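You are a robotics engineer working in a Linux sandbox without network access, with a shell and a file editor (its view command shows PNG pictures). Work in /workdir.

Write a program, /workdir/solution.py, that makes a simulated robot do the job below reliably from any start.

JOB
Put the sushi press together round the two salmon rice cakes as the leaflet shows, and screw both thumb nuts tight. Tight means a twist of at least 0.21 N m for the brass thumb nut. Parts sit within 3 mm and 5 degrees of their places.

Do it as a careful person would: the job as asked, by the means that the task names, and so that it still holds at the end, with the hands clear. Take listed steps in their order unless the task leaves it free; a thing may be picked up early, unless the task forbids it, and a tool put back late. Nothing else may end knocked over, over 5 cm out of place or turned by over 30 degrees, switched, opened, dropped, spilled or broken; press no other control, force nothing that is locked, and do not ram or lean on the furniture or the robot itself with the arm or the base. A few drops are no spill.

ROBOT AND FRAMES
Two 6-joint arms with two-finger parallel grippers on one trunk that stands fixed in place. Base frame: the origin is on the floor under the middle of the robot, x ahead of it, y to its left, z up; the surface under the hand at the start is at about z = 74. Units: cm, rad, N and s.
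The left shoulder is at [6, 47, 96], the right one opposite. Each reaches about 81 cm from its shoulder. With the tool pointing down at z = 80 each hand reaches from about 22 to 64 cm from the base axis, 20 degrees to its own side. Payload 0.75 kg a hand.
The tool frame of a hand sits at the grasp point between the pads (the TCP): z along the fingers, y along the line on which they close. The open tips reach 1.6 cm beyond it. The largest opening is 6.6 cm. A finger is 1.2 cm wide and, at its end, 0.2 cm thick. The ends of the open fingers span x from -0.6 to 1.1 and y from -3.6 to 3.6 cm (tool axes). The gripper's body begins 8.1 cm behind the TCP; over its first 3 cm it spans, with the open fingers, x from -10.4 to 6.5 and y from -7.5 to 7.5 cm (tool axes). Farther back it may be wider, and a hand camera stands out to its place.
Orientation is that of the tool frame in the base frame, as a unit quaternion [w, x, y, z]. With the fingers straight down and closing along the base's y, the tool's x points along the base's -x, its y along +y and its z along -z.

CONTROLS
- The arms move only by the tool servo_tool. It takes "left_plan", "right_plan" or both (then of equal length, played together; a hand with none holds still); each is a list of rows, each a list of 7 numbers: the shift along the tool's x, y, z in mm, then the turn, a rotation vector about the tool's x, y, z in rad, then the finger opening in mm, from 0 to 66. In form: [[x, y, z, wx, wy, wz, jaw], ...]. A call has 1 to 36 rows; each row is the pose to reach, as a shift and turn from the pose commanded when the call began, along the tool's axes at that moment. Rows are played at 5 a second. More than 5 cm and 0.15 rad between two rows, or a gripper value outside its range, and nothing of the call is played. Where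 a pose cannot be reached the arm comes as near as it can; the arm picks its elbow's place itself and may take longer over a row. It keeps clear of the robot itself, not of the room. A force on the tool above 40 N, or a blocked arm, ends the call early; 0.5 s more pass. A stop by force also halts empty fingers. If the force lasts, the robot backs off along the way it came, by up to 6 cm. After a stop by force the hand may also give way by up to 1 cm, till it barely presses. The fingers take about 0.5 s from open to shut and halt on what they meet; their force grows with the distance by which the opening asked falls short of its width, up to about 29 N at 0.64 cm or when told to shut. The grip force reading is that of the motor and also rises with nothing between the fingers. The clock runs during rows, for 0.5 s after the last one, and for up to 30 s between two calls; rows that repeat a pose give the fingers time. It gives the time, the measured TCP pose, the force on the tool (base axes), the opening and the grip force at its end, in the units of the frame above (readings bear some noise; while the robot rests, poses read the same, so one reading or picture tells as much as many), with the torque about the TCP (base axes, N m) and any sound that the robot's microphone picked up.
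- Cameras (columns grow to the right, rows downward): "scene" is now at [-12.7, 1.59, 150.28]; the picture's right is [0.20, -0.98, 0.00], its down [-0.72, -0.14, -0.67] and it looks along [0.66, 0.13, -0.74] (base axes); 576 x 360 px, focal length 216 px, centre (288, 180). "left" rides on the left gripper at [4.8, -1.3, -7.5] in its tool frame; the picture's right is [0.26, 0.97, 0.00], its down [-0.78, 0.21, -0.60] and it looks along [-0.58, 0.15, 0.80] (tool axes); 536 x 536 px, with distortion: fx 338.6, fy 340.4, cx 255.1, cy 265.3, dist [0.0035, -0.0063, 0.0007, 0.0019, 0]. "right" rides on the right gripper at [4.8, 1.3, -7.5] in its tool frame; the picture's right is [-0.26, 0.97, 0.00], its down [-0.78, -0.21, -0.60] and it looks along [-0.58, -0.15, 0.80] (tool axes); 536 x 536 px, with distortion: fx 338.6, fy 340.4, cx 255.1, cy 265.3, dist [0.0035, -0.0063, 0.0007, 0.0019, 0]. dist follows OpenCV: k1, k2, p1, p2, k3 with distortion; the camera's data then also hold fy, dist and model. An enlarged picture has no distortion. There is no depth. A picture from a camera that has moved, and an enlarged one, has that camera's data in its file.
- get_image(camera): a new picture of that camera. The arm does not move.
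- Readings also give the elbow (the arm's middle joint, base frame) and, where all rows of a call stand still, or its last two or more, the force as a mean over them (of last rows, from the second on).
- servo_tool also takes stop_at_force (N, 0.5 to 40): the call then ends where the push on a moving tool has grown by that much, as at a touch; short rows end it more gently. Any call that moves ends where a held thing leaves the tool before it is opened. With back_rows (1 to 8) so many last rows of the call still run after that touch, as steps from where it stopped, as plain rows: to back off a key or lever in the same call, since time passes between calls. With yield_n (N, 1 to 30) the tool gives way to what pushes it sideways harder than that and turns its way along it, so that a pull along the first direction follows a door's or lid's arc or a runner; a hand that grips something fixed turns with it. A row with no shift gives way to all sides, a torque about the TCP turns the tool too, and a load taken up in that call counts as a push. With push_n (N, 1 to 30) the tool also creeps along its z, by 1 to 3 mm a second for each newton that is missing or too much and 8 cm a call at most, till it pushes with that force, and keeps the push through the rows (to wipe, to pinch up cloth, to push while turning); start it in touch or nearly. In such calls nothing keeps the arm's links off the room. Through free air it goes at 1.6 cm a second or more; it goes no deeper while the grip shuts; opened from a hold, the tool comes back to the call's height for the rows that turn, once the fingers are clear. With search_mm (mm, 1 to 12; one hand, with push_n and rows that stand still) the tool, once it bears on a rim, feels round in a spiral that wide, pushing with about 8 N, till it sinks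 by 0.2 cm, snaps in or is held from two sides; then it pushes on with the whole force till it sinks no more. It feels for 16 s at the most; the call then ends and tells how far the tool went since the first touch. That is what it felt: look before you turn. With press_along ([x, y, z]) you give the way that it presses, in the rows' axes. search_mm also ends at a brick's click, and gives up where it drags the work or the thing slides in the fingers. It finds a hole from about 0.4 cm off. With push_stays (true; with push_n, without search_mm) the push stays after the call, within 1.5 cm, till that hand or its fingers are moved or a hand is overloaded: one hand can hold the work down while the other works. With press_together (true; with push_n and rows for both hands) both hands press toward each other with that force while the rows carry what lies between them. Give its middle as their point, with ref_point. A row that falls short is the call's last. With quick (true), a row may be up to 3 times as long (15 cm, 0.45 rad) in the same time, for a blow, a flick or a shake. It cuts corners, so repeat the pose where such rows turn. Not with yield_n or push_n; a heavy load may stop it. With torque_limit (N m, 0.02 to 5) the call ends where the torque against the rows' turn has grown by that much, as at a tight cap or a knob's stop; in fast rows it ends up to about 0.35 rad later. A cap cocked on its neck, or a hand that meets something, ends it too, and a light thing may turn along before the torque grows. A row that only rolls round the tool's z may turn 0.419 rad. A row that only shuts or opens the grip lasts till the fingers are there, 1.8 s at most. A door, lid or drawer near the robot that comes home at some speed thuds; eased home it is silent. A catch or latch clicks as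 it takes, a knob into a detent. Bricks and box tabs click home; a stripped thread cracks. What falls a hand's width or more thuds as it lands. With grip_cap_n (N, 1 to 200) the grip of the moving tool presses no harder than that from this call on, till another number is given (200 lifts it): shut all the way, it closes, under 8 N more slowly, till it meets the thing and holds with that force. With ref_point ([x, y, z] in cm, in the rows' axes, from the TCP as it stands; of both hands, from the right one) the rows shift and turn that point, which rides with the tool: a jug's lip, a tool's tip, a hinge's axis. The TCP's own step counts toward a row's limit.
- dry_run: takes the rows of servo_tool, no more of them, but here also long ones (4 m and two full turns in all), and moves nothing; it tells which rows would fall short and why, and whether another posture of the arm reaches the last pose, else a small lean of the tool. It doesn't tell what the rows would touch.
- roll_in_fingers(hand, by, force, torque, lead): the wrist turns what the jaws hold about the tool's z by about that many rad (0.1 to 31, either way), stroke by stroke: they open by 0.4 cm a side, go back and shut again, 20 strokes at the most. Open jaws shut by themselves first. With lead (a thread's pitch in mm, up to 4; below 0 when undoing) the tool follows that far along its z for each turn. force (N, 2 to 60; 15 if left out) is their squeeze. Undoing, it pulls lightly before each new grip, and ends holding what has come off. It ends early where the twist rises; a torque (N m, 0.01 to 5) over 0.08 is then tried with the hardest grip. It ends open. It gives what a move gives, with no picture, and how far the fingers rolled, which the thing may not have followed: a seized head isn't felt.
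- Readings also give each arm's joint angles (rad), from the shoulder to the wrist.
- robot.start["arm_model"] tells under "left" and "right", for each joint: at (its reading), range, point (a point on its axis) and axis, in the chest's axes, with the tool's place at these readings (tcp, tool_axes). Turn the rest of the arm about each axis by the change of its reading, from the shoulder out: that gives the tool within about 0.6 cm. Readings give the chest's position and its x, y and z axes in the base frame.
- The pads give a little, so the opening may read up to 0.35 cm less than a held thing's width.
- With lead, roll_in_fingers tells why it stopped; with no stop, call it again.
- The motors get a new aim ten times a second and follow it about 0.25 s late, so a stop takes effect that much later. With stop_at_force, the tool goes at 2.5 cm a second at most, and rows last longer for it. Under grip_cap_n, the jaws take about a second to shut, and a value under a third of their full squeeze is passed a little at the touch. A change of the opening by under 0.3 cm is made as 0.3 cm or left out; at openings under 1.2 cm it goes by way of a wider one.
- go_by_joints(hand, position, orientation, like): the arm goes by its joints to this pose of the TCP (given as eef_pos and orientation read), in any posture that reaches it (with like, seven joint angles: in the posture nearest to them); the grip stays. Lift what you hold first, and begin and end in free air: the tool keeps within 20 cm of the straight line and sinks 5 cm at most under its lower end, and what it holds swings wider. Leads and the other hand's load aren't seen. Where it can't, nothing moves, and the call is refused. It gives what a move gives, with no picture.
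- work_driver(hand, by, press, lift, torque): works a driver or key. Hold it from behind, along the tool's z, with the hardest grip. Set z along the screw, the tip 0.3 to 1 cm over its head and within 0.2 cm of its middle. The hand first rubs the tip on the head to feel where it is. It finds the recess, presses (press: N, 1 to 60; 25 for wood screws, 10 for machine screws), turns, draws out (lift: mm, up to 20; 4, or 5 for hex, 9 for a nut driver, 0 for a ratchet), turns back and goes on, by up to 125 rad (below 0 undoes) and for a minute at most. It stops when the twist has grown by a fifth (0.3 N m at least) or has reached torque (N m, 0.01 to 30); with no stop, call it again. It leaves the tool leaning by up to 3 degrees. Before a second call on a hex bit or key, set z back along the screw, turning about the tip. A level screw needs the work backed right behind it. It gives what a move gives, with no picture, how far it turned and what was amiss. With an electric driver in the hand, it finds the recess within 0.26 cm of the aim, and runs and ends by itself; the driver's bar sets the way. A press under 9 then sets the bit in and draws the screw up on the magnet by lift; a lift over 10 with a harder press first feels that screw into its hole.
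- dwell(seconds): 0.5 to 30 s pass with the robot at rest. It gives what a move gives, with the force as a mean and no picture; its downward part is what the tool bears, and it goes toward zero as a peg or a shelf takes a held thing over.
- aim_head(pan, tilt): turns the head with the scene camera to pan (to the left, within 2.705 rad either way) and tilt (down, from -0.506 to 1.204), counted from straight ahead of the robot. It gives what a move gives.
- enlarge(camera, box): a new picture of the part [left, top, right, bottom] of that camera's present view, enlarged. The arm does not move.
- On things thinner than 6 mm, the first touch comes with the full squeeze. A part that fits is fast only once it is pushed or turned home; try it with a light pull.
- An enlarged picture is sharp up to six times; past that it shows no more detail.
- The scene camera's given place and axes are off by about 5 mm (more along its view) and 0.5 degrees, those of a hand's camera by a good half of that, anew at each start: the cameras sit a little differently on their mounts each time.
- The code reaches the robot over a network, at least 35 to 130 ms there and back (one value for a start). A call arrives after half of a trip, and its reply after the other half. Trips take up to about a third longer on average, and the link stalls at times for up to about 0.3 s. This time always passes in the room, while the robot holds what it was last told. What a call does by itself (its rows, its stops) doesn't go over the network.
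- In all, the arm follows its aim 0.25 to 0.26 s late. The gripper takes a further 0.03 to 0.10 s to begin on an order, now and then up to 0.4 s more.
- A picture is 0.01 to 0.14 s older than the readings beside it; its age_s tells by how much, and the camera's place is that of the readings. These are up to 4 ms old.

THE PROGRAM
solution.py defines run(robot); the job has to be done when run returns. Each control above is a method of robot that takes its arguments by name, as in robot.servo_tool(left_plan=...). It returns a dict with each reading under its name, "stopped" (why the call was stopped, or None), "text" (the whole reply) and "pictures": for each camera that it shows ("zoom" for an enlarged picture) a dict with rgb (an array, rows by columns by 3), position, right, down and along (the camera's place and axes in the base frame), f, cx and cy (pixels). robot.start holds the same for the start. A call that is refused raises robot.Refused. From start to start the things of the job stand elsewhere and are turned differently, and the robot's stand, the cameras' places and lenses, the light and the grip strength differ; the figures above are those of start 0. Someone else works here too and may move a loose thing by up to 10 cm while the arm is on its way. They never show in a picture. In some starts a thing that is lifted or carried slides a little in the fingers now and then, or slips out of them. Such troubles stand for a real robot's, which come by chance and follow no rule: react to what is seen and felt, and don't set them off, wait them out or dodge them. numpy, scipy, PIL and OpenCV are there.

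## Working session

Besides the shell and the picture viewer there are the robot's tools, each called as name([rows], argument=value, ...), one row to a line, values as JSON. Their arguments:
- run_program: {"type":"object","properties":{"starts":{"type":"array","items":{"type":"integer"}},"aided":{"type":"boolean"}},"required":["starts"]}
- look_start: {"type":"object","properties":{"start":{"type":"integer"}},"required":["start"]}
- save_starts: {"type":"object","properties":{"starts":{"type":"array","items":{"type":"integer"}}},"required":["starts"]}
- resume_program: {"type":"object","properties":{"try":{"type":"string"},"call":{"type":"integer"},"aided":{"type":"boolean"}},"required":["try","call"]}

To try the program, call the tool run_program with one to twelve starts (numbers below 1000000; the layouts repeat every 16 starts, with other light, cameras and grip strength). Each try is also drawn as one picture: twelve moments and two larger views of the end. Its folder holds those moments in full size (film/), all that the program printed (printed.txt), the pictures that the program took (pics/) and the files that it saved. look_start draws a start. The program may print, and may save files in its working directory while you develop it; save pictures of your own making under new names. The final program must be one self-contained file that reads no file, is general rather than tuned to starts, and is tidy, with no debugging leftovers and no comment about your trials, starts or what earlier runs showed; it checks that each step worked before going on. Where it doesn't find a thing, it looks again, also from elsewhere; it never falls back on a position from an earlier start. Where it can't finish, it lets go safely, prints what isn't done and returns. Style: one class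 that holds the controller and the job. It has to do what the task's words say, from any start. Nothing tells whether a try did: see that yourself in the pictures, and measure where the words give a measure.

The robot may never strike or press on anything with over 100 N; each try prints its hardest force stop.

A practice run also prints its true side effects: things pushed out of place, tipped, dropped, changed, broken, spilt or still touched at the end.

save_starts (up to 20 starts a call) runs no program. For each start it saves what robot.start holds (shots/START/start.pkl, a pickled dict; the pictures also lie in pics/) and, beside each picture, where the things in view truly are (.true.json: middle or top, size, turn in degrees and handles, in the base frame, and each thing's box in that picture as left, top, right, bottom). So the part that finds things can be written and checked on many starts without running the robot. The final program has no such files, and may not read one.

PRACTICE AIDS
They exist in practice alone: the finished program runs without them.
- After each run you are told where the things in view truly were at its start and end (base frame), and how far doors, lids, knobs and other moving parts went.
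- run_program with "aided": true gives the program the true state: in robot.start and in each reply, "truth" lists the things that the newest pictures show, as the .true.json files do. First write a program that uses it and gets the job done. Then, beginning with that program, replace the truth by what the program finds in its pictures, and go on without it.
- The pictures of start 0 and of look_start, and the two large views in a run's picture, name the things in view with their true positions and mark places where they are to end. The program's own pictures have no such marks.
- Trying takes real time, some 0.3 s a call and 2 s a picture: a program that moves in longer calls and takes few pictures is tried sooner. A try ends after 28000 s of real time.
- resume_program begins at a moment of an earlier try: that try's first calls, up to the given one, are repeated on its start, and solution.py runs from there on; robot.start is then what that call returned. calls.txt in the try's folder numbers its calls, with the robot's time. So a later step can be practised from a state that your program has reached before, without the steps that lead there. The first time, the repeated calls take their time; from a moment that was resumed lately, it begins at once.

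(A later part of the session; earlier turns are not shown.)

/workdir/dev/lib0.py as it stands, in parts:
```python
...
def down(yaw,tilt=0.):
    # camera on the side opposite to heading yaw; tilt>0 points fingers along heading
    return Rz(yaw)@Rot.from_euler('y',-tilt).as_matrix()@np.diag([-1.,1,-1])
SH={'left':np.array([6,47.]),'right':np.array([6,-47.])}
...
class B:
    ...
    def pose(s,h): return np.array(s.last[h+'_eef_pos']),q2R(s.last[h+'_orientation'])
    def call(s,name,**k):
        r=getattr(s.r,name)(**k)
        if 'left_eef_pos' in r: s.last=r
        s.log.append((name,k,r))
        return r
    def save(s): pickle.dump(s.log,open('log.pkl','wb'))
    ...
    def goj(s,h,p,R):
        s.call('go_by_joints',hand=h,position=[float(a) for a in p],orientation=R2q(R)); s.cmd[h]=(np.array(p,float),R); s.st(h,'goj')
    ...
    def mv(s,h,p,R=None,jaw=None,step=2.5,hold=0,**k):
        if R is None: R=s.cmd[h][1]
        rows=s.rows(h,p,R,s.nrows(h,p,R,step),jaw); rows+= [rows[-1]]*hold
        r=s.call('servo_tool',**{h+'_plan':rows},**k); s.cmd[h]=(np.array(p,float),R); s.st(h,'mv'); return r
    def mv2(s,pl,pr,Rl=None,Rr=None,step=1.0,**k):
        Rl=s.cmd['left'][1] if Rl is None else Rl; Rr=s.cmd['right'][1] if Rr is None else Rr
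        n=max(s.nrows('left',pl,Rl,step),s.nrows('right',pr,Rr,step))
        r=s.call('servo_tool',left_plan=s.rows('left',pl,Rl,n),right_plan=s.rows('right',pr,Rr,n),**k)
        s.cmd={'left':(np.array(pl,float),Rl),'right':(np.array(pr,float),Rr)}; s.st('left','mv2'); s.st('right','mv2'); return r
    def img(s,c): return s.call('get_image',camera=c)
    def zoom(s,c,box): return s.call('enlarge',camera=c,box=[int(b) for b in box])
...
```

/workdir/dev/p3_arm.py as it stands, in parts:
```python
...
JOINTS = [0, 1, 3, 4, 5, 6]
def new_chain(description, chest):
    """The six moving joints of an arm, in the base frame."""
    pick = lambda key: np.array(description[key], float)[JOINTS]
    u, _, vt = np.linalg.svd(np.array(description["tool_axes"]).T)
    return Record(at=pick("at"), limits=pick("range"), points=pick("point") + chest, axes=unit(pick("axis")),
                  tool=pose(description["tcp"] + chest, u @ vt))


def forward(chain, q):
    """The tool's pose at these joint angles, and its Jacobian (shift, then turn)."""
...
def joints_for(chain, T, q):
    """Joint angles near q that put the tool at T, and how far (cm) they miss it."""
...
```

```bash
cd /workdir/dev; cat p1_geom.py p2_see.py p3_arm.py
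```

```text
"""Assembles the sushi press with two arms.

Every part has a small 3-D model. The head camera finds the parts, and the hand cameras refine their
poses by fitting the models' edges to the pictures. One hand carries a part while the other watches it,
so that each part is lined up by what is seen and not by the joint readings. Units: cm, rad, N.
"""
from types import SimpleNamespace as Record

import cv2
import numpy as np
from scipy.spatial.transform import Rotation

# ---------------------------------------------------------------- poses

TABLE_Z = 74.0
X, Y, Z = np.eye(3)


def turn(rotvec):
    return cv2.Rodrigues(np.asarray(rotvec, float))[0]


def rotvec_of(R):
    return Rotation.from_matrix(R[:3, :3]).as_rotvec()


def pose(p=(0, 0, 0), R=None):
    T = np.eye(4)
    T[:3, 3] = p
    if R is not None:
        T[:3, :3] = R
    return T


def flat_pose(x, y, yaw, z=TABLE_Z):
    return pose((x, y, z), turn(Z * yaw))


def inverse(T):
    return pose(-T[:3, :3].T @ T[:3, 3], T[:3, :3].T)


def carry(T, points):
    return np.asarray(points) @ T[:3, :3].T + T[:3, 3]


def shifted(T, shift):
    return pose(T[:3, 3] + shift, T[:3, :3])


def nudged(T, step, pivot):
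    """T turned about pivot by step[3:] and shifted by step[:3], in world axes."""
    R = turn(step[3:])
    return pose(pivot + R @ (T[:3, 3] - pivot) + step[:3], R @ T[:3, :3])


def difference(A, B, pivot):
    """The step that nudged() needs to bring B to A."""
    return np.r_[carry(A @ inverse(B), pivot) - pivot, rotvec_of(A[:3, :3] @ B[:3, :3].T)]


def blend(A, B, share):
    return nudged(A, share * difference(B, A, A[:3, 3]), A[:3, 3])


def yaw_of(T):
    return np.arctan2(T[1, 0], T[0, 0])


def wrap(angle, period=2 * np.pi):
    return (angle + period / 2) % period - period / 2


def unit(v):
    v = np.asarray(v, float)
    return v / np.maximum(np.linalg.norm(v, axis=-1, keepdims=True), 1e-9)


def length(v):
    return float(np.linalg.norm(v))


# ---------------------------------------------------------------- part models

GREY, PINE, CHERRY, LEAF, SALMON, BLUE, BRASS, BLACK, PAPER, STEEL, RICE = range(11)
CORNER, MARK, BARREL = range(3)
EDGE_STEP = 0.2

DIM = dict(BH=2.25, GY=3.21, GL=8.9, GW=0.64, GD=0.6, PX=11.22, PR=0.85, PH=9.25, SR=0.36, LX=3.21, LH=2.4, LY=2.52,
           SX=6.4, SW=0.66, SD=2.17, CH=0.16, TX=3.2, TW=0.65, TD=2.12, RB=0.04, HR=0.48, HX=11.22,
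           KH=1.19, KR=1.29, NR=1.46, NH=1.6, NB=0.3, NI=0.4, CS=2.35, CT=0.55, BL=13.51, BW=5.99, LL=8.77, LT=0.61, LZ=4.78,
           TL=5.34, TT=0.61, TZ=4.13, AL=13.01, AW=1.5, AZ=1.56, KW=2.51, KZ=3.5, CZ=3.12, RD=0.03, SZ=12.62, SP=0.1)


def edge_rows(a, b, n1, n2, material, kind=CORNER, radius=0.0, beyond=-1):
    """Points along the edge a-b, with the two faces' normals (for a mark: the face's, and the way out)."""
    a, b = np.asarray(a, float), np.asarray(b, float)
    count = max(1, int(length(b - a) / EDGE_STEP + 0.537))
    shares = (np.arange(count) + 0.5) / count
    rest = np.r_[unit(b - a), n1, n2, radius, kind, material, beyond, length(b - a) / count]
    return np.c_[a + shares[:, None] * (b - a), np.tile(rest, (count, 1))]


def sides(outline):
    """Start, end and outward normal of each side of an anticlockwise outline."""
    a = np.asarray(outline, float)
    b = np.roll(a, -1, axis=0)
    return a, b, unit(b - a)[:, ::-1] * [1, -1]


def box_outline(x0, x1, y0, y1):
    return [(x0, y0), (x1, y0), (x1, y1), (x0, y1)]


def ring(x, radius, count):
    angles = np.arange(count) * 2 * np.pi / count
    return np.c_[x + radius * np.cos(angles), radius * np.sin(angles)]


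def solid(outline, low, high, material, axes=(X, Y, Z)):
    """A convex prism: its planes, corners and material."""
    a, _, normals = sides(outline)
    plane, along = np.array(axes[:2]), axes[2]
    planes = np.r_[np.c_[normals @ plane, np.sum(normals * a, axis=1)], [[*-along, -low], [*along, high]]]
    return Record(planes=planes, corners=np.r_[a @ plane + low * along, a @ plane + high * along], material=material)


def prism_edges(outline, low, high, material, radius=0.0, axes=(X, Y, Z), upright=True):
    a, b, normals = sides(outline)
    plane, along = np.array(axes[:2]), axes[2]
    rows = []
    for i in range(len(a)):
        start, end, normal, before = a[i] @ plane, b[i] @ plane, normals[i] @ plane, normals[i - 1] @ plane
        for level, cap in ((low, -along), (high, along)):
            rows.append(edge_rows(start + level * along, end + level * along, cap, normal, material, radius=radius))
        if upright and before @ (end - start) < 0:
            rows.append(edge_rows(start + low * along, start + high * along, before, normal, material, radius=radius))
    return rows


def mark_edges(outline, level, material, beyond, face=Z):
    """The outline of a patch or a hole on a level face. A hole has the material of what lies beyond it."""
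    return [edge_rows((*a, level), (*b, level), face, (*normal, 0), material, MARK, beyond=beyond)
            for a, b, normal in zip(*sides(outline))]


def barrel_edges(x, radius, low, high, material):
    return [edge_rows((x, 0, start), (x, 0, end), X, Y, material, BARREL, radius)
            for start, end in ((low, high), (high, low))]


def model(solids, edges, symmetry):
    rows = np.concatenate(edges)
    corners = np.concatenate([s.corners for s in solids])
    most = max(len(s.planes) for s in solids)
    planes = np.array([np.r_[s.planes, np.tile(s.planes[:1], (most - len(s.planes), 1))] for s in solids])
    return Record(solids=solids, planes=planes, materials=np.array([s.material for s in solids]),
                  low=corners.min(axis=0), high=corners.max(axis=0), symmetry=symmetry,
                  point=rows[:, 0:3], tangent=rows[:, 3:6], n1=rows[:, 6:9], n2=rows[:, 9:12], radius=rows[:, 12],
                  kind=rows[:, 13].astype(int), material=rows[:, 14].astype(int), beyond=rows[:, 15].astype(int),
                  span=rows[:, 16])


def slotted_board(half, thick, height, slots, slot_half, depth, chamfer, rounding, slots_up):
    axes = (X, Z, Y)
    outline, ends = [(-half, 0), (half, 0), (half, height)], [half]
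    for x in sorted(slots, reverse=True):
        outline += [(x + slot_half + chamfer, height), (x + slot_half, height - chamfer),
                    (x + slot_half, height - depth), (x - slot_half, height - depth),
                    (x - slot_half, height - chamfer), (x - slot_half - chamfer, height)]
        ends += [x + slot_half, x - slot_half]
    outline.append((-half, height))
    ends.append(-half)
    pieces = [box_outline(-half, half, 0, height - depth)]
    pieces += [box_outline(ends[i + 1], ends[i], 0, height) for i in range(0, len(ends), 2)]
    if not slots_up:
        outline, *pieces = ([(x, height - z) for x, z in reversed(shape)] for shape in [outline, *pieces])
    return model([solid(piece, -thick, thick, PINE, axes) for piece in pieces],
                 prism_edges(outline, -thick, thick, PINE, rounding, axes), np.pi)


def build_models(D):
    d = Record(**D)
    plate = box_outline(-d.BL, d.BL, -d.BW, d.BW)
    solids, edges = [solid(plate, 0, d.BH, CHERRY)], prism_edges(plate, 0, d.BH, CHERRY, d.RD)
    for s in (-1, 1):
        leaf = box_outline(s * d.LX - d.LH, s * d.LX + d.LH, -d.LY, d.LY)
        solids += [solid(ring(s * d.PX, d.PR, 8), d.BH, d.PH, STEEL), solid(ring(s * d.PX, d.SR, 8), d.PH, d.SZ, STEEL),
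                   solid(leaf, d.BH - 0.2, d.BH + 0.005, LEAF)]
        edges += mark_edges(leaf, d.BH, LEAF, CHERRY)
        edges += mark_edges(box_outline(-d.GL, d.GL, s * d.GY - d.GW, s * d.GY + d.GW), d.BH, CHERRY, CHERRY)
        edges += barrel_edges(s * d.PX, d.PR, d.BH + 1.0, d.PH, STEEL) + barrel_edges(s * d.PX, d.SR, d.PH + 0.3, d.SZ - 0.2, STEEL)
        edges += prism_edges(ring(s * d.PX, d.PR, 16), d.PH, d.PH, STEEL, upright=False)[1::2]
        edges += prism_edges(ring(s * d.PX, d.SR - d.SP, 12), d.SZ, d.SZ, STEEL, upright=False)[1::2]
    base = model(solids, edges, np.pi)

    plank = box_outline(-d.AL, d.AL, -d.AW, d.AW)
    edges = prism_edges(plank, 0, d.AZ, CHERRY, d.RD)
    for s in (-1, 1):
        edges += mark_edges(ring(s * d.HX, d.HR, 16), d.AZ, CHERRY, CHERRY)
    bar = model([solid(plank, 0, d.AZ, CHERRY)], edges, np.pi)

    square = box_outline(-d.KW, d.KW, -d.KW, d.KW)
    block = model([solid(square, 0, d.KH, PINE), solid(ring(0, d.KR, 12), d.KH, d.KZ, CHERRY)],
                  prism_edges(square, 0, d.KH, PINE, d.RB) + barrel_edges(0, d.KR, d.KH, d.KZ - 0.1, CHERRY)
                  + prism_edges(ring(0, d.KR, 32), d.KH, d.KZ, CHERRY, d.RD, upright=False), np.pi / 2)

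    square = box_outline(-d.CS, d.CS, -d.CS, d.CS)
    cake = model([solid(square, 0, d.CZ - d.CT, RICE), solid(square, d.CZ - d.CT, d.CZ, SALMON)],
                 prism_edges(square, d.CZ - d.CT, d.CZ, SALMON, 0.15) + prism_edges(square, 0, d.CZ - d.CT, RICE)[0::3], np.pi / 2)

    nut = model([solid(ring(0, d.NR, 12), 0, d.NH, BRASS)],
                prism_edges(ring(0, d.NR, 36), d.NB, d.NH, BRASS, upright=False) + barrel_edges(0, d.NR, d.NB, d.NH, BRASS)
                + mark_edges(ring(0, d.NI, 16), d.NH, BRASS, BRASS), 0.0)

    oblong = box_outline(-8.25, 8.25, -3.9, 3.9)
    platter = model([solid(oblong, 0, 0.8, BLUE)], prism_edges(oblong, 0, 0.8, BLUE, 0.15), np.pi)

    gable = [(-9.65, 0), (9.65, 0), (0, 26.5)]
    leaflet = model([solid(gable, -21, 21, PAPER, (Y, Z, X))], prism_edges(gable, -21, 21, PAPER, axes=(Y, Z, X)), np.pi)

    return {"base": base, "bar": bar, "block": block, "cake": cake, "nut": nut, "platter": platter, "leaflet": leaflet,
            "long board": slotted_board(d.LL, d.LT, d.LZ, (-d.SX, 0, d.SX), d.SW, d.SD, d.CH, d.RB, True),
            "short board": slotted_board(d.TL, d.TT, d.TZ, (-d.TX, d.TX), d.TW, d.TD, d.CH, d.RB, False)}


MODELS = build_models(DIM)
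from p1_geom import *  # DEV
# ---------------------------------------------------------------- pictures

# For each colour: mean and covariance of log(R/G), log(B/G) and log brightness, against the table's grey.
COLOURS = {
    GREY: ((0.0, 0.0, -0.1), (0.03, 0.03, 0.25), (-0.5, 0.0, 0.0)),
    PINE: ((0.14, -0.21, 0.0), (0.035, 0.048, 0.35), (-0.6, -0.25, 0.4)),
    CHERRY: ((0.36, -0.24, -0.5), (0.055, 0.055, 0.32), (-0.65, 0.05, 0.25)),
    LEAF: ((-0.38, -0.6, -0.38), (0.07, 0.09, 0.25), (0.6, 0.2, 0.2)),
    SALMON: ((0.47, -0.34, 0.04), (0.11, 0.11, 0.18), (-0.88, -0.6, 0.55)),
    BLUE: ((-0.15, 0.27, -0.62), (0.06, 0.06, 0.28), (-0.8, 0.3, -0.25)),
    BRASS: ((0.17, -0.52, -0.38), (0.04, 0.1, 0.33), (-0.5, 0.2, 0.1)),
    BLACK: ((0.01, 0.0, -1.2), (0.05, 0.045, 0.27), (-0.4, 0.0, 0.0)),
    PAPER: ((0.03, -0.01, 0.38), (0.03, 0.03, 0.11), (-0.5, 0.0, 0.0)),
}
# The colours in which each material may show.
LOOKS = {m: [m] for m in COLOURS} | {GREY: [GREY, PAPER], PAPER: [PAPER], STEEL: [GREY, PAPER, BLACK], RICE: [GREY, PAPER]}


def colour_features(rgb, white):
    logs = np.log(rgb / np.float32(white) + np.float32(0.04))
    return np.stack([logs[..., 0] - logs[..., 1], logs[..., 2] - logs[..., 1], logs.mean(axis=-1)], axis=-1)


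def colour_odds(rgb, white):
    """How well each pixel suits each material, from 0 to 1."""
    features = colour_features(rgb, white).reshape(-1, 3)
    odds = np.empty((len(COLOURS), len(features)), np.float32)
    for colour, (mean, spread, (a, b, c)) in COLOURS.items():
        covariance = np.outer(spread, spread) * [[1, a, b], [a, 1, c], [b, c, 1]]
        whiten = np.linalg.inv(np.linalg.cholesky(covariance)).astype(np.float32)
        off = (features - np.float32(mean)) @ whiten.T
        odds[colour] = np.linalg.det(whiten) * (1 + np.einsum("ij,ij->i", off, off) / 8) ** -5.5
    odds /= odds.sum(axis=0) + 1e-5
    return np.array([odds[LOOKS[m]].sum(axis=0) for m in range(len(LOOKS))]).reshape(-1, *rgb.shape[:2])


def camera_pose(picture):
    u, _, vt = np.linalg.svd(np.array([picture["right"], picture["down"], picture["along"]]).T)
    return pose(picture["position"], u @ vt)


def new_view(picture, camera):
    """A picture freed of distortion. camera.T is where it is believed to have been taken from."""
    K = np.array([[picture["f"], 0, picture["cx"]], [0, picture.get("fy", picture["f"]), picture["cy"]], [0, 0, 1]])
    rgb = picture["rgb"].astype(np.float32)
    if np.any(picture.get("dist", 0)):
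        maps = cv2.initUndistortRectifyMap(K, np.array(picture["dist"], float), None, K, rgb.shape[1::-1], cv2.CV_32FC1)
        rgb = cv2.remap(rgb, *maps, cv2.INTER_LINEAR, borderMode=cv2.BORDER_REPLICATE)
    return Record(camera=camera, focal=np.diag(K)[:2], centre=K[:2, 2] - 0.5, size=np.array(rgb.shape[1::-1]),
                  rgb=cv2.GaussianBlur(rgb, (0, 0), 0.7), odds=None)


def project(view, points):
    """Pixels and depths of world points."""
    local = (points - view.camera.T[:3, 3]) @ view.camera.T[:3, :3]
    return local[..., :2] / np.maximum(local[..., 2:], 0.5) * view.focal + view.centre, local[..., 2]


def rays(view, pixels):
    local = (np.asarray(pixels, float) - view.centre) / view.focal
    return np.concatenate([local, np.ones_like(local[..., :1])], axis=-1) @ view.camera.T[:3, :3].T


def on_level(view, pixels, z):
    eye, way = view.camera.T[:3, 3], rays(view, pixels)
    return eye + way * ((z - eye[2]) / np.minimum(way[..., 2:], -1e-3))


def in_picture(view, pixels, margin=0):
    return np.all((pixels >= margin) & (pixels <= view.size - 1 - margin), axis=-1)


def odds_at(view, material, pixels):
    at = np.clip(np.rint(pixels), 0, view.size - 1).astype(int)
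    return view.odds[material, at[..., 1], at[..., 0]]


def table_white(view, things, known=None):
    """The colour of the bare table in this picture, or the known one where too little of it shows."""
    grid = np.stack(np.meshgrid(np.arange(4, view.size[0], 8), np.arange(4, view.size[1], 8)), axis=-1).reshape(-1, 2)
    spots = on_level(view, grid, TABLE_Z)
    bare = (spots[:, 0] > 24) & (spots[:, 0] < 80) & (np.abs(spots[:, 1]) < 55)
    bare &= np.isinf(first_hit(view.camera.T[:3, 3], spots, things)[0])
    seen = view.rgb[grid[bare, 1], grid[bare, 0]]
    if len(seen) < 80:
        return known
    white = known
    if white is None:
        white = np.median(seen[seen.sum(axis=1) > 0.6 * np.percentile(seen.sum(axis=1), 75)], axis=0)
    for tolerance in (0.15, 0.08):
        features = colour_features(seen, white)
        like = (np.abs(features[:, :2]).max(axis=1) < tolerance) & (features[:, 2] > -0.5)
        if like.sum() < 80:
            return known if known is not None else white
        white = np.median(seen[like], axis=0)
    return white


def first_hit(eye, targets, things, inset=0.0):
    """Where each ray from eye through a target first meets a thing (1 is the target), and the material there."""
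    nearest, material = np.full(len(targets), np.inf), np.full(len(targets), GREY)
    ways = unit(targets - eye)
    for thing in things:
        shape = thing.model
        middle = carry(thing.T, (shape.low + shape.high) / 2) - eye
        along = ways @ middle
        near = np.flatnonzero(middle @ middle - along ** 2 < length(shape.high - shape.low) ** 2 / 4)
        if not len(near):
            continue
        start = carry(inverse(thing.T), eye)
        rate = np.einsum("spk,nk->spn", shape.planes[..., :3], (targets[near] - eye) @ thing.T[:3, :3], optimize=True)
        rate[np.abs(rate) < 1e-9] = 1e-9
        cross = (shape.planes[..., 3] - inset - shape.planes[..., :3] @ start)[..., None] / rate
        enter, leave = np.where(rate < 0, cross, -np.inf).max(axis=1), np.where(rate > 0, cross, np.inf).min(axis=1)
        enter[(enter >= leave) | (enter < 0)] = np.inf
        which, reach = enter.argmin(axis=0), enter.min(axis=0)
        closer = reach < nearest[near]
        nearest[near[closer]], material[near[closer]] = reach[closer], shape.materials[which[closer]]
    return nearest, material


def visible_edges(view, thing, things, spacing=5.0):
    """Points on the edges of a thing that should show, with the materials inside and outside of them."""
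    shape, R, eye = thing.model, thing.T[:3, :3], view.camera.T[:3, 3]
    point, tangent, n1, n2 = carry(thing.T, shape.point), shape.tangent @ R.T, shape.n1 @ R.T, shape.n2 @ R.T
    sight = unit(eye - point)
    face1, face2 = np.sum(n1 * sight, axis=1), np.sum(n2 * sight, axis=1)
    corner, mark, barrel = (shape.kind == k for k in (CORNER, MARK, BARREL))
    crease = corner & (face1 > 0) & (face2 > 0)
    across = unit(np.cross(tangent, sight))
    lit = np.where((n1[:, 2] > n2[:, 2])[:, None], n2 - n1, n1 - n2)
    outward = np.where(mark[:, None], n2, np.where(crease[:, None], lit, n1 + n2))
    across *= np.where(barrel | (np.sum(across * outward, axis=1) > 0), 1, -1)[:, None]
    radius = shape.radius[:, None]
    axis = point - corner[:, None] * radius * (n1 + n2) / (1 + np.sum(n1 * n2, axis=1, keepdims=True) + 1e-6)
    point = axis + radius * np.where(crease[:, None], unit(n1 + n2), across)
    pixel, depth = project(view, point)
    run = project(view, point + tangent * shape.span[:, None])[0] - pixel
    extent = np.linalg.norm(run, axis=1)
    shown = barrel | (mark & (face1 > 0.15)) | (corner & (np.maximum(face1, face2) > 0))
    shown &= ~crease | ((np.minimum(face1, face2) > 0.15) & (np.sum(n1 * n2, axis=1) < 0.5))
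    shown &= (depth > 2) & in_picture(view, pixel, 4)
    passed = np.floor(np.cumsum(extent * shown) / spacing)
    keep = np.flatnonzero(shown & (np.diff(passed, prepend=-1) > 0))
    keep = keep[first_hit(eye, point[keep], things, 0.06)[0] > 1 - 0.1 / depth[keep]]
    normal = unit(run[keep])[:, ::-1] * [1, -1]
    normal *= np.sign(np.sum(normal * (project(view, point[keep] + 0.05 * across[keep])[0] - pixel[keep]), axis=1))[:, None]
    outside = first_hit(eye, eye + rays(view, pixel[keep] + 3 * normal), things)[1]
    inside = shape.material[keep]
    outside = np.where(mark[keep], shape.beyond[keep], np.where(crease[keep], inside, outside))
    step = np.where(mark[keep] & (inside == outside), 1, 0) - (crease & (np.abs(n1[:, 2] - n2[:, 2]) > 0.7))[keep]
    return Record(index=keep, local=carry(inverse(thing.T), point[keep]), pixel=pixel[keep], normal=normal,
                  inside=inside, outside=outside, step=step, crease=crease[keep])


def match_edges(view, edges, reach):
    """For each edge point, the offset along its normal to the likeliest edge in the picture, and a weight."""
    steps = np.arange(-reach - 4, reach + 5)
    line = (edges.pixel[:, None] + steps[:, None] * edges.normal[:, None]).astype(np.float32)
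    colour = np.sqrt(cv2.remap(view.rgb, line[..., 0], line[..., 1], cv2.INTER_LINEAR, borderMode=cv2.BORDER_REPLICATE))
    slope = colour[:, 4:-2] - colour[:, 2:-4]
    brighter = slope.sum(axis=2) * edges.step[:, None]
    strength = np.where(edges.step[:, None] != 0, np.maximum(brighter, 0) / 3 ** 0.5, np.linalg.norm(slope, axis=2))
    own, other = odds_at(view, edges.inside[:, None], line), odds_at(view, edges.outside[:, None], line)
    black = odds_at(view, BLACK, line) * (edges.inside != STEEL)[:, None]
    hole = (edges.step > 0)[:, None]
    own = np.where(hole, own + black, own)
    plain = (edges.outside == GREY)[:, None] & ~np.isin(edges.inside, (STEEL, RICE))[:, None]
    other = np.where(plain, np.maximum(other, 0.5 * (1 - own - black)), other)
    suits = (own[:, :-8] + own[:, 1:-7] + own[:, 2:-6]) * (other[:, 6:-2] + other[:, 7:-1] + other[:, 8:]) / 9
    before, peak, after = strength[:, :-2], strength[:, 1:-1], strength[:, 2:]
    quality = (peak >= before) * (peak > after) * peak ** 2 / (peak ** 2 + 0.6 ** 2) * suits * in_picture(view, line[:, 4:-4], 2)
    best = np.argmax(quality * np.sqrt(peak) * np.exp(-0.5 * (steps[4:-4] / (0.7 * reach)) ** 2), axis=1)
    at = (np.arange(len(best)), best)
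    fraction = 0.5 * (before[at] - after[at]) / np.minimum(before[at] - 2 * peak[at] + after[at], -1e-6)
    weight = np.where(quality[at] > 0.1, quality[at], 0) * np.where(edges.inside == edges.outside, 0.5, 1.0)
    hidden = (black[:, reach:reach + 9].max(axis=1) > 0.6) & ~hole[:, 0]
    return best - reach + np.clip(fraction, -0.5, 0.5), weight, hidden


def fit(views, things, free, reaches=(12, 8, 5, 3, 3)):
    """Moves the free cameras and things so that the models' edges lie on those in the pictures.

    free lists (body, spread): the spread of its six degrees of freedom about where it is now believed.
    Each thing gets .support: per view, how many edge points were found, and how many should show.
    """
    slot = {id(body): 6 * i for i, (body, _) in enumerate(free)}
    priors = [(body.T.copy(), carry(body.T, body.pivot)) for body, _ in free]
    stiffness = np.concatenate([1 / np.square(spread) for _, spread in free])
    for reach in reaches:
        matches = []
        for view in views:
            for thing in things:
                if thing.trusted and (id(thing) in slot or id(view.camera) in slot):
                    edges = visible_edges(view, thing, things, 5.0 if reach < 6 else 8.0)
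                    if len(edges.index):
                        offset, weight, hidden = match_edges(view, edges, reach)
                        matches.append(Record(view=view, thing=thing, edges=edges, weight=weight, hidden=hidden,
                                              found=edges.pixel + offset[:, None] * edges.normal))
        for scale in (0.6, 0.35, 0.25):
            normal = np.diag(stiffness)
            pull = -stiffness * np.concatenate([difference(body.T, *prior) for (body, _), prior in zip(free, priors)])
            for m in matches:
                point, camera = carry(m.thing.T, m.edges.local), m.view.camera
                pixel, depth = project(m.view, point)
                m.miss = np.sum((m.found - pixel) * m.edges.normal, axis=1)
                gain = m.edges.normal * m.view.focal / depth[:, None]
                gain = np.c_[gain, -np.sum(m.edges.normal * (pixel - m.view.centre), axis=1) / depth] @ camera.T[:3, :3].T
                J = np.zeros((len(point), len(stiffness)))
                for body, sign in ((m.thing, 1), (camera, -1)):
                    if id(body) in slot:
                        arm = point - carry(body.T, body.pivot)
                        J[:, slot[id(body)]:slot[id(body)] + 6] = sign * np.c_[gain, np.cross(arm, gain)]
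                noise = 1.5 ** 2 + (0.06 * m.view.focal[0] / depth) ** 2
                weight = m.weight / (1 + (m.miss / max(scale * reach, 1.0)) ** 2) ** 2 / noise
                normal += J.T @ (J * weight[:, None])
                pull += J.T @ (weight * m.miss)
            step = np.linalg.solve(normal, pull)
            for body, _ in free:
                body.T = nudged(body.T, step[slot[id(body)]:slot[id(body)] + 6], carry(body.T, body.pivot))
    spread = np.sqrt(np.diag(np.linalg.inv(normal)))
    for body, _ in free:
        body.spread = spread[slot[id(body)]:slot[id(body)] + 6]
    for thing in things:
        thing.support = np.zeros((len(views), 2))
    for m in matches:
        outline = (m.edges.inside != m.edges.outside) & (m.edges.inside != STEEL) & (m.edges.inside != RICE)
        good = (m.weight > 0.1) & (np.abs(m.miss) < 1.8)
        m.thing.support[[v is m.view for v in views].index(True)] = np.sum(good & outline), np.sum((good | ~m.hidden) & outline)
    return matches


def new_thing(name, T):
    shape = MODELS[name]
    return Record(name=name, model=shape, T=T, pivot=(shape.low + shape.high) / 2 * [1, 1, 0], trusted=True)


def align_coarsely(view, things, reach, rolls=(0.0,)):
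    """Turns the camera so that the outlines of the things fall roughly on their colours."""
    parts = [visible_edges(view, thing, things, 14.0) for thing in things if thing.trusted]
    pixel, normal, inside, outside = (np.concatenate([getattr(p, key) for p in parts])
                                      for key in ("pixel", "normal", "inside", "outside"))
    use = (inside != outside) & (inside != STEEL) & (inside != RICE) & (inside != PAPER)
    if use.sum() < 10:
        return
    pixel, normal, inside = pixel[use], normal[use], inside[use]
    start, best = view.camera.T, (-np.inf, None)
    ways = np.stack([rays(view, pixel - 5 * normal), rays(view, pixel + 5 * normal)]) @ start[:3, :3]
    grid = np.arange(-reach, reach + 1, 4.0) / view.focal[0]
    for roll in rolls:
        turns = Rotation.from_rotvec([(a, b, roll) for a in grid for b in grid])
        local = np.einsum("tji,snj->tsni", turns.as_matrix(), ways, optimize=True)
        at = local[..., :2] / local[..., 2:] * view.focal + view.centre
        odds = odds_at(view, inside, at)
        shown = in_picture(view, at).all(axis=1) * (1 - odds_at(view, BLACK, at).max(axis=1))
        score = np.sum((odds[:, 0] - odds[:, 1] - 0.15) * shown, axis=1)
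        score -= 2 * (turns.magnitude() * view.focal[0] / reach) ** 2
        if score.max() > best[0]:
            best = score.max(), turns[int(score.argmax())].as_matrix()
    view.camera.T = start @ pose(R=best[1])
from p2_see import *  # DEV
# ---------------------------------------------------------------- arm kinematics

JOINTS = [0, 1, 3, 4, 5, 6]


def new_chain(description, chest):
    """The six moving joints of an arm, in the base frame."""
    pick = lambda key: np.array(description[key], float)[JOINTS]
    u, _, vt = np.linalg.svd(np.array(description["tool_axes"]).T)
    return Record(at=pick("at"), limits=pick("range"), points=pick("point") + chest, axes=unit(pick("axis")),
                  tool=pose(description["tcp"] + chest, u @ vt))


def forward(chain, q):
    """The tool's pose at these joint angles, and its Jacobian (shift, then turn)."""
    T, axes, points = np.eye(4), np.empty((6, 3)), np.empty((6, 3))
    for j in range(6):
        axes[j], points[j] = T[:3, :3] @ chain.axes[j], carry(T, chain.points[j])
        R = turn(chain.axes[j] * (q[j] - chain.at[j]))
        T = T @ pose(chain.points[j] - R @ chain.points[j], R)
    T = T @ chain.tool
    return T, np.c_[np.cross(axes, T[:3, 3] - points), axes].T


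def joints_for(chain, T, q):
    """Joint angles near q that put the tool at T, and how far (cm) they miss it."""
    scale = np.array([1, 1, 1, 20, 20, 20.0])
    for _ in range(30):
        reached, J = forward(chain, q)
        miss = difference(T, reached, reached[:3, 3]) * scale
        if length(miss) < 0.003:
            break
        J = J * scale[:, None]
        step = np.linalg.solve(J.T @ J + 0.3 * np.eye(6), J.T @ miss)
        q = np.clip(q + step / max(1.0, np.abs(step).max() / 0.4), *chain.limits.T)
    return q, length(miss)
```

```bash
cd /workdir/dev; cat dbg.py lib0.py mont.py dimfit.py; cat ../solution.py
```

```text
from p2_see import *
import pickle
from mont import mont
NAMES={'sushi press base':'base','long slotted board':'long board','short slotted board':'short board','salmon rice cake':'cake','pressing block':'block','clamp bar':'bar','brass thumb nut':'nut','blue oblong platter':'platter','leaflet':'leaflet'}
def truth_things(tr):
    return [new_thing(NAMES[t['name']],flat_pose(*t['centre'][:2],np.radians(t['yaw']),t['foot_top_z'][0])) for t in tr if t['name'] in NAMES and t['tilt']<3]
def overlay(view,things,matches=None,s=1.0):
    im=cv2.resize(view.rgb.clip(0,255).astype(np.uint8),None,fx=s,fy=s,interpolation=cv2.INTER_CUBIC)
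    def dot(p,c,r=1):
        q=(p+0.5)*s-0.5; cv2.circle(im,(int(round(q[0]*8)),int(round(q[1]*8))),int(r*6),c,-1,cv2.LINE_AA,3)
    if matches is None:
        for t in things:
            for p in visible_edges(view,t,things,4).pixel: dot(p,(0,255,255))
    else:
        for m in matches:
            if m.view is view:
                px=project(view,carry(m.thing.T,m.edges.local))[0]
                for p,w,e in zip(px,m.weight,m.miss): dot(p,(0,255,0) if w>0 and abs(e)<1.2 else (255,0,0) if w>0 else (0,100,255))
    return im
PAL=np.array([[128,128,128],[255,220,130],[150,60,20],[0,200,0],[255,100,100],[0,0,255],[200,200,0],[0,0,0],[255,255,255]],np.uint8)
def labels(view):
    o=view.odds[:9].copy(); o[GREY]-=o[PAPER]
    return (PAL[o.argmax(0)]*(o.max(0)>0.3)[...,None]+np.uint8([255,0,255])*(o.max(0)<=0.3)[...,None]).astype(np.uint8)
def cam_of(pic,tcp=None):
    T=camera_pose(pic)
    return Record(T=T,T0=T.copy(),pivot=np.zeros(3) if tcp is None else carry(inverse(T),np.array(tcp)))
def load(run): return pickle.load(open(f'/workdir/runs/{run}/log.pkl','rb'))
import numpy as np, json, pickle, time
from scipy.spatial.transform import Rotation as Rot
def q2R(q): return Rot.from_quat([q[1],q[2],q[3],q[0]]).as_matrix()
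def R2q(R):
    x,y,z,w=Rot.from_matrix(R).as_quat(); return [float(w),float(x),float(y),float(z)]
def Rz(a): return Rot.from_euler('z',a).as_matrix()
def down(yaw,tilt=0.):
    # camera on the side opposite to heading yaw; tilt>0 points fingers along heading
    return Rz(yaw)@Rot.from_euler('y',-tilt).as_matrix()@np.diag([-1.,1,-1])
SH={'left':np.array([6,47.]),'right':np.array([6,-47.])}
def heading(h,p):
    d=np.array(p[:2])-SH[h]; return np.arctan2(d[1],d[0])
class B:
    def __init__(s,robot):
        s.r=robot; s.last=robot.start; s.jaw={'left':66,'right':66}; s.log=[]
        s.cmd={h:s.pose(h) for h in SH}
    def pose(s,h): return np.array(s.last[h+'_eef_pos']),q2R(s.last[h+'_orientation'])
    def call(s,name,**k):
        r=getattr(s.r,name)(**k)
        if 'left_eef_pos' in r: s.last=r
        s.log.append((name,k,r))
        return r
    def save(s): pickle.dump(s.log,open('log.pkl','wb'))
    def st(s,h,tag=''):
        l=s.last; p,R=s.pose(h); c,C=s.cmd[h]
        print(tag,h,'t',l['time'],'p',p,'dp',np.round(p-c,2),'dR',np.round(np.degrees(Rot.from_matrix(R@C.T).as_rotvec()),2),'F',l[h+'_ft_force'],'T',l[h+'_ft_torque'],'w',l[h+'_width'],l[h+'_finger_force'],l['stopped'],list(l['pictures']))
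    def goj(s,h,p,R):
        s.call('go_by_joints',hand=h,position=[float(a) for a in p],orientation=R2q(R)); s.cmd[h]=(np.array(p,float),R); s.st(h,'goj')
    def rows(s,h,p,R,n,jaw=None):
        c,C=s.cmd[h]
        if jaw is not None: s.jaw[h]=jaw
        d=C.T@(np.array(p)-c)*10; w=Rot.from_matrix(C.T@R).as_rotvec()
        return [[*map(float,d*k/n),*map(float,w*k/n),s.jaw[h]] for k in range(1,n+1)]
    def nrows(s,h,p,R,step):
        c,C=s.cmd[h]
        return int(max(1,np.ceil(np.linalg.norm(np.array(p)-c)/step),np.ceil(Rot.from_matrix(C.T@R).magnitude()/0.12)))
    def mv(s,h,p,R=None,jaw=None,step=2.5,hold=0,**k):
        if R is None: R=s.cmd[h][1]
        rows=s.rows(h,p,R,s.nrows(h,p,R,step),jaw); rows+= [rows[-1]]*hold
        r=s.call('servo_tool',**{h+'_plan':rows},**k); s.cmd[h]=(np.array(p,float),R); s.st(h,'mv'); return r
    def mv2(s,pl,pr,Rl=None,Rr=None,step=1.0,**k):
        Rl=s.cmd['left'][1] if Rl is None else Rl; Rr=s.cmd['right'][1] if Rr is None else Rr
        n=max(s.nrows('left',pl,Rl,step),s.nrows('right',pr,Rr,step))
        r=s.call('servo_tool',left_plan=s.rows('left',pl,Rl,n),right_plan=s.rows('right',pr,Rr,n),**k)
        s.cmd={'left':(np.array(pl,float),Rl),'right':(np.array(pr,float),Rr)}; s.st('left','mv2'); s.st('right','mv2'); return r
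    def img(s,c): return s.call('get_image',camera=c)
    def zoom(s,c,box): return s.call('enlarge',camera=c,box=[int(b) for b in box])
def things(t,name): return [a for a in t if a['name']==name]
import sys,glob
from PIL import Image, ImageDraw
def mont(fs,out='/tmp/m.png',cols=3,scale=1.0):
    ims=[Image.open(f).convert('RGB') if isinstance(f,str) else Image.fromarray(f) for f in fs]
    if scale!=1: ims=[i.resize((int(i.width*scale),int(i.height*scale)),Image.LANCZOS) for i in ims]
    w=max(i.width for i in ims); h=max(i.height for i in ims)
    W=Image.new('RGB',(w*min(cols,len(ims)),h*((len(ims)+cols-1)//cols)))
    for k,i in enumerate(ims):
        if isinstance(fs[k],str): ImageDraw.Draw(i).text((3,3),fs[k].split('/')[-1],fill=(255,255,0))
        W.paste(i,((k%cols)*w,(k//cols)*h))
    W.save(out)
if __name__=='__main__':
    mont(sys.argv[3:],cols=int(sys.argv[1]),scale=float(sys.argv[2]))
from dbg import *
import p1_geom, sys, copy
def setmodels(D,scenes):
    M=build_models(D)
    for sc in scenes:
        for t in sc.th: t.model=M[t.name]
    return M
def load_scene(run,upto=None,skipnames=()):
    L=load(run)
    tr=[r['truth'] for n,k,r in L if n=='get_image'][0]
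    th=truth_things(tr); vs=[]; cams=[]; scam=None; white={}; lastcam=None
    for i,(n,k,r) in enumerate(L[:upto]):
        if n not in('get_image','enlarge'): continue
        c=k['camera']; pic=r['pictures'][c if n=='get_image' else 'zoom']
        if c=='scene':
            if scam is None: scam=cam_of(pic); scam.name='scene'; cams.append(scam)
            if n=='get_image': continue
            cam=scam
        elif n=='get_image':
            cam=lastcam=cam_of(pic,rd[c+'_eef_pos'] if 0 else None); cam.name=c; cams.append(cam)
            prev=[rr for nn,kk,rr in L[:i+1] if 'left_eef_pos' in rr][-1]
            cam.pivot=carry(inverse(cam.T),np.array(prev[c+'_eef_pos'])); cam.q=prev[c+'_joint angles']; cam.reading=prev
        else: cam=lastcam
        v=new_view(pic,cam); v.zoom=n=='enlarge'; v.i=i
        white[c]=table_white(v,th,white.get(c)); v.white=white[c]; v.odds=colour_odds(v.rgb,v.white).astype(np.float16); vs.append(v)
    return Record(th=th,vs=vs,cams=[c for c in cams if any(v.camera is c for v in vs)],run=run)
def init(sc):
    for cam in sc.cams:
        vs=[v for v in sc.vs if v.camera is cam]
        if cam.name=='scene': align_coarsely(vs[1],sc.th,32)
        else: align_coarsely(vs[0],sc.th,48,np.radians([-4,-2,0,2,4]))
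        fit(vs[:1] if cam.name!='scene' else vs,sc.th,[(cam,[.7]*3+[.03]*3)],(14,10,6,4))
def frees(sc): return [(c,[.7]*3+[.03]*3) for c in sc.cams]+[(t,[.04,.04,1e-4,1e-5,1e-5,.005]) for t in sc.th]
def dimstep(D,scenes,keys,reach=(5,3),use=lambda m:True):
    M=setmodels(D,scenes); dM={}
    for k in keys:
        D2=dict(D); D2[k]+=1e-5; dM[k]=build_models(D2)
    H=np.eye(len(keys))/0.2**2; g=np.zeros(len(keys))
    for sc in scenes:
        fr=frees(sc); ms=sc.ms=fit(sc.vs,sc.th,fr,reach)
        slot={id(b):6*i for i,(b,_) in enumerate(fr)}; n=6*len(fr)
        N=np.zeros((n+len(keys),)*2); N[:n,:n]=np.diag(np.concatenate([1/np.square(s) for _,s in fr])); b=np.zeros(n+len(keys))
        for m in ms:
            if not use(m): continue
            point,camera=carry(m.thing.T,m.edges.local),m.view.camera
            pixel,depth=project(m.view,point); miss=np.sum((m.found-pixel)*m.edges.normal,1)
            gain=m.edges.normal*m.view.focal/depth[:,None]
            gain=np.c_[gain,-np.sum(m.edges.normal*(pixel-m.view.centre),1)/depth]@camera.T[:3,:3].T
            J=np.zeros((len(point),len(b)))
            for body,sign in((m.thing,1),(camera,-1)):
                J[:,slot[id(body)]:slot[id(body)]+6]=sign*np.c_[gain,np.cross(point-carry(body.T,body.pivot),gain)]
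            a=M[m.thing.name]; ix=m.edges.index
            ax=a.point[ix]-(a.kind[ix]==CORNER)[:,None]*a.radius[ix,None]*(a.n1[ix]+a.n2[ix])/(1+np.sum(a.n1[ix]*a.n2[ix],1,keepdims=True)+1e-6)
            for j,k in enumerate(keys):
                c=dM[k][m.thing.name]
                if len(c.point)!=len(a.point): continue
                dr=(c.radius[ix]-a.radius[ix])[:,None]
                dp=c.point[ix]-a.point[ix]+dr*(m.edges.local-a.point[ix])/np.maximum(a.radius[ix,None],1e-6)
                J[:,n+j]=np.sum(gain*(dp@m.thing.T[:3,:3].T),1)/1e-5
            px=0.03*m.view.focal[0]/depth
            w=m.weight/(1+(miss/np.maximum(2.0,2*px))**2)**2/(1+px**2)
            N+=J.T@(J*w[:,None]); b+=J.T@(w*miss)
        S=np.linalg.solve(N[:n,:n],np.c_[N[:n,n:],b[:n]])
        H+=N[n:,n:]-N[n:,:n]@S[:,:-1]; g+=b[n:]-N[n:,:n]@S[:,-1]
    st=np.linalg.solve(H,g)
    for k,s in zip(keys,st): D[k]+=float(np.clip(s,-.2,.2))
    return np.sqrt(np.diag(np.linalg.inv(H)))
if __name__=='__main__':
    D=dict(DIM)
    scs=[load_scene('005_start4',22),load_scene('004_start4',27),load_scene('006_start17'),load_scene('006_start22')]
    s5=load_scene('005_start4'); s5.th=[t for t in s5.th if 'board' not in t.name]; s5.vs=[v for v in s5.vs if v.i>22 or v.camera.name=='scene']; s5.cams=[c for c in s5.cams if any(v.camera is c for v in s5.vs)]; scs.append(s5)
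    for sc in scs: init(sc)
    keys='LY NB CH BL BW LL AL AW BH GY GL GW PX PR PH SR LX LH SX SW SD TX TW TD RB HR HX KH KR NR NH NI CS CT TL TZ KZ CZ SZ LZ LT TT AZ KW'.split()
    for it in range(7):
        sd=dimstep(D,scs,keys,(8,6) if it<3 else (5,4))
        if it in(2,5,6): print(' '.join(f'{k}={D[k]:.2f}' for k in keys),flush=True)
    print(' '.join(f'{k}~{s:.3f}' for k,s in zip(keys,sd)))
    for sc in scs[1:1]:
        for c in sc.cams:
            piv=carry(c.T0,c.pivot); d=difference(c.T,c.T0,piv)
            print(sc.run,c.name,np.round(d[:3],2),np.round(np.degrees(d[3:]),1),'tool',np.round(np.degrees(d[3:]@Rotation.from_quat(np.roll(c.reading[c.name+'_orientation'],-1)).as_matrix()),1) if c.name!='scene' else '',np.round(c.spread[:3].max(),2),getattr(c,'q',''))
    pickle.dump(D,open('D.pkl','wb'))
    z=[v for v in scs[0].vs if v.zoom and v.camera.name!='scene']
    mont([overlay(v,None,scs[0].ms) for v in z]+[overlay(v,None,s5.ms) for v in s5.vs if v.zoom and v.camera.name!='scene'],cols=4,scale=.75)
import sys; sys.path.insert(0,'/workdir/dev')
from lib0 import *
def run(robot):
    b=B(robot)
    def proj(p,P):
        d=np.array(P)-p['position']; z=d@p['along']
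        return np.array([p['cx']+p['f']*(d@p['right'])/z, p['cy']+p['f']*(d@p['down'])/z])
    try:
        b.goj('right',[25,-52,102],down(0))
        b.goj('left',[25,52,102],down(0))
        b.call('aim_head',pan=0.08,tilt=0.86)
        p=b.img('scene')['pictures']['scene']
        for (x0,x1,y0,y1) in [(22,84,-45,58),(22,80,8,58),(26,74,-18,28),(22,80,-42,-2)]:
            uv=np.array([proj(p,[x,y,z]) for x in (x0,x1) for y in (y0,y1) for z in (74,80)])
            b.zoom('scene',[*np.maximum(uv.min(0),0),*np.minimum(uv.max(0),[576,360])])
        for h,p,yaw,tilt in [('left',[42,31,92],0,0.3),('left',[42,31,90],-1.57,0.),('left',[59,32,92],0,0.4),('left',[50,12,96],-0.6,0.4),('left',[40,10,90],-1.57,0.3),('left',[33,18,92],-1.0,0.7)]:
            b.mv(h,p,down(yaw,tilt),step=4); r=b.img(h)
        b.mv('left',[25,52,102],down(0),step=4)
        for h,p,yaw,tilt in [('right',[41,-21,90],0.,0.2),('right',[41,-21,88],1.57,0.),('right',[54,-19,88],0.4,0.3),('right',[61,-21,88],0.4,0.5),('right',[48,-8,94],0.9,0.5),('right',[33,-15,92],1.1,0.7)]:
            b.mv(h,p,down(yaw,tilt),step=4); r=b.img(h)
    finally: b.save()
```

View /workdir/start0/pics/000_scene.png

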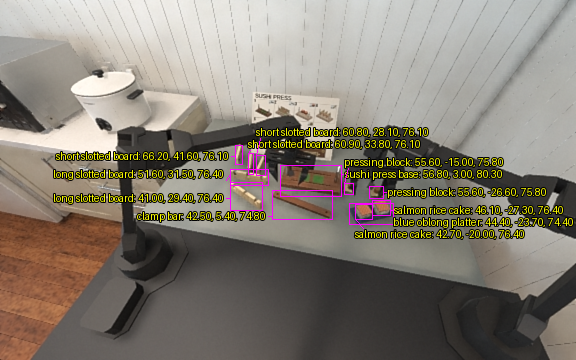

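```bash
cd /workdir; ls runs/006_start17/pics runs/005_start4/pics | head -120; cd dev; python3 mont.py 2 1 $(ls ../runs/006_start17/pics/*zoom*.png | head -4)
```

```text
runs/005_start4/pics:
000_left.json
000_left.png
000_right.json
000_right.png
000_scene.json
000_scene.png
004_scene.json
004_scene.png
005_zoom.json
005_zoom.png
006_scene.json
006_scene.png
007_zoom.json
007_zoom.png
008_scene.json
008_scene.png
009_zoom.json
009_zoom.png
010_scene.json
010_scene.png
011_zoom.json
011_zoom.png
012_scene.json
012_scene.png
013_zoom.json
013_zoom.png
014_scene.json
014_scene.png
015_zoom.json
015_zoom.png
017_left.json
017_left.png
018_zoom.json
018_zoom.png
020_left.json
020_left.png
021_zoom.json
021_zoom.png
024_left.json
024_left.png
025_zoom.json
025_zoom.png
027_left.json
027_left.png
028_zoom.json
028_zoom.png
031_left.json
031_left.png
032_zoom.json
032_zoom.png
034_left.json
034_left.png
035_zoom.json
035_zoom.png
037_left.json
037_left.png
038_zoom.json
038_zoom.png
042_right.json
042_right.png
043_zoom.json
043_zoom.png
045_right.json
045_right.png
046_zoom.json
046_zoom.png
048_right.json
048_right.png
049_zoom.json
049_zoom.png
052_right.json
052_right.png
053_zoom.json
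053_zoom.png

runs/006_start17/pics:
000_left.json
000_left.png
000_right.json
000_right.png
000_scene.json
000_scene.png
005_scene.json
005_scene.png
006_zoom.json
006_zoom.png
007_zoom.json
007_zoom.png
008_zoom.json
008_zoom.png
009_zoom.json
009_zoom.png
011_left.json
011_left.png
014_left.json
014_left.png
016_left.json
016_left.png
019_left.json
019_left.png
021_left.json
021_left.png
023_left.json
023_left.png
027_right.json
027_right.png
030_right.json
030_right.png
032_right.json
032_right.png
034_right.json
034_right.png
037_right.json
037_right.png
039_right.json
039_right.png
```

View /tmp/m.png

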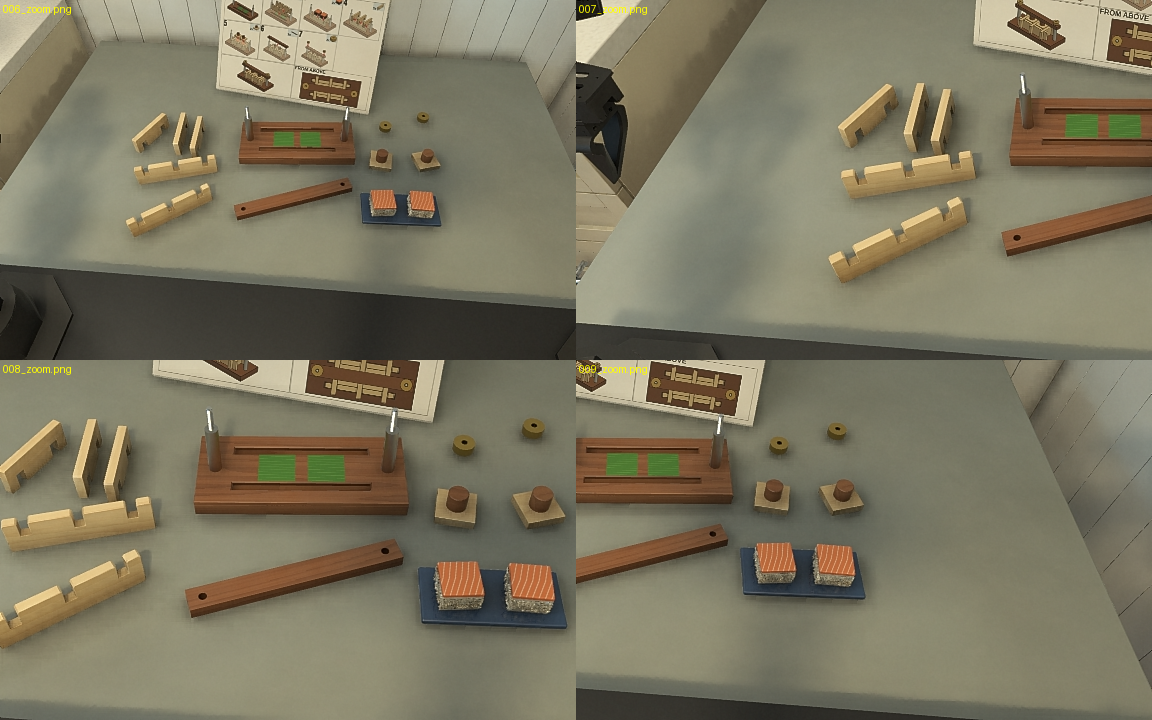

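```bash
cd /workdir; cat > solution.py <<'EOF'
import sys; sys.path.insert(0,'/workdir/dev')
from lib0 import *
import lib0
from p3_arm import *
def run(robot):
    b=B(robot); b.st=lambda *a,**k:None
    ch={h:new_chain(robot.start['arm_model'][h],np.array(robot.start['chest position'])) for h in SH}
    def Q(h): return np.array(b.last[h+'_joint angles'])[JOINTS]
    try:
        b.goj('right',[25,-52,102],down(0))
        b.goj('left',[25,52,102],down(0))
        b.call('aim_head',pan=0.08,tilt=0.86)
        b.img('scene')
        b.mv2([42,22,90],[40,-16,90],down(-0.7,0.2),down(0.7,0.2),step=3)
        q0={h:joints_for(ch[h],pose(*b.cmd[h]),Q(h))[0] for h in SH}
        rec=[]
        def goq(dq,n=1,hold=0):
            plans={}
            for h in SH:
                T=forward(ch[h],q0[h]+dq)[0]
                rows=b.rows(h,T[:3,3],T[:3,:3],n); plans[h+'_plan']=rows+[rows[-1]]*hold; b.cmd[h]=(T[:3,3],T[:3,:3])
            r=b.call('servo_tool',**plans)
            rec.append((dq.copy(),{h:(q0[h],Q(h),r[h+'_eef_pos'],r[h+'_orientation'],r[h+'_ft_force'],r[h+'_ft_torque']) for h in SH},r['time']))
        g=np.array([1,2,1.5,1,1,1])*0.001
        seq=list(range(0,30))+list(range(30,-30,-1))+list(range(-30,10))+list(range(10,-20,-3))+list(range(-20,20,3))
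        for i,k in enumerate(seq):
            goq(g*k)
            if i%10==0: b.img('left'); b.img('right')
        pickle.dump((rec,ch),open('rec.pkl','wb'))
        # finger shape
        b.mv2([36,14,100],[34,-14,96],down(-1.57,0.0),down(1.57,1.0),step=3)
        for jaw in (66,30,0):
            b.mv('left',[36,14,100],jaw=jaw,hold=4); b.img('left'); b.img('right'); b.zoom('right',[150,0,400,250])
        b.mv('left',[36,14,100],down(0,0),jaw=66,hold=4); b.img('right'); b.zoom('right',[150,0,400,250])
    finally: b.save()
EOF
```

```text
(no output)
```

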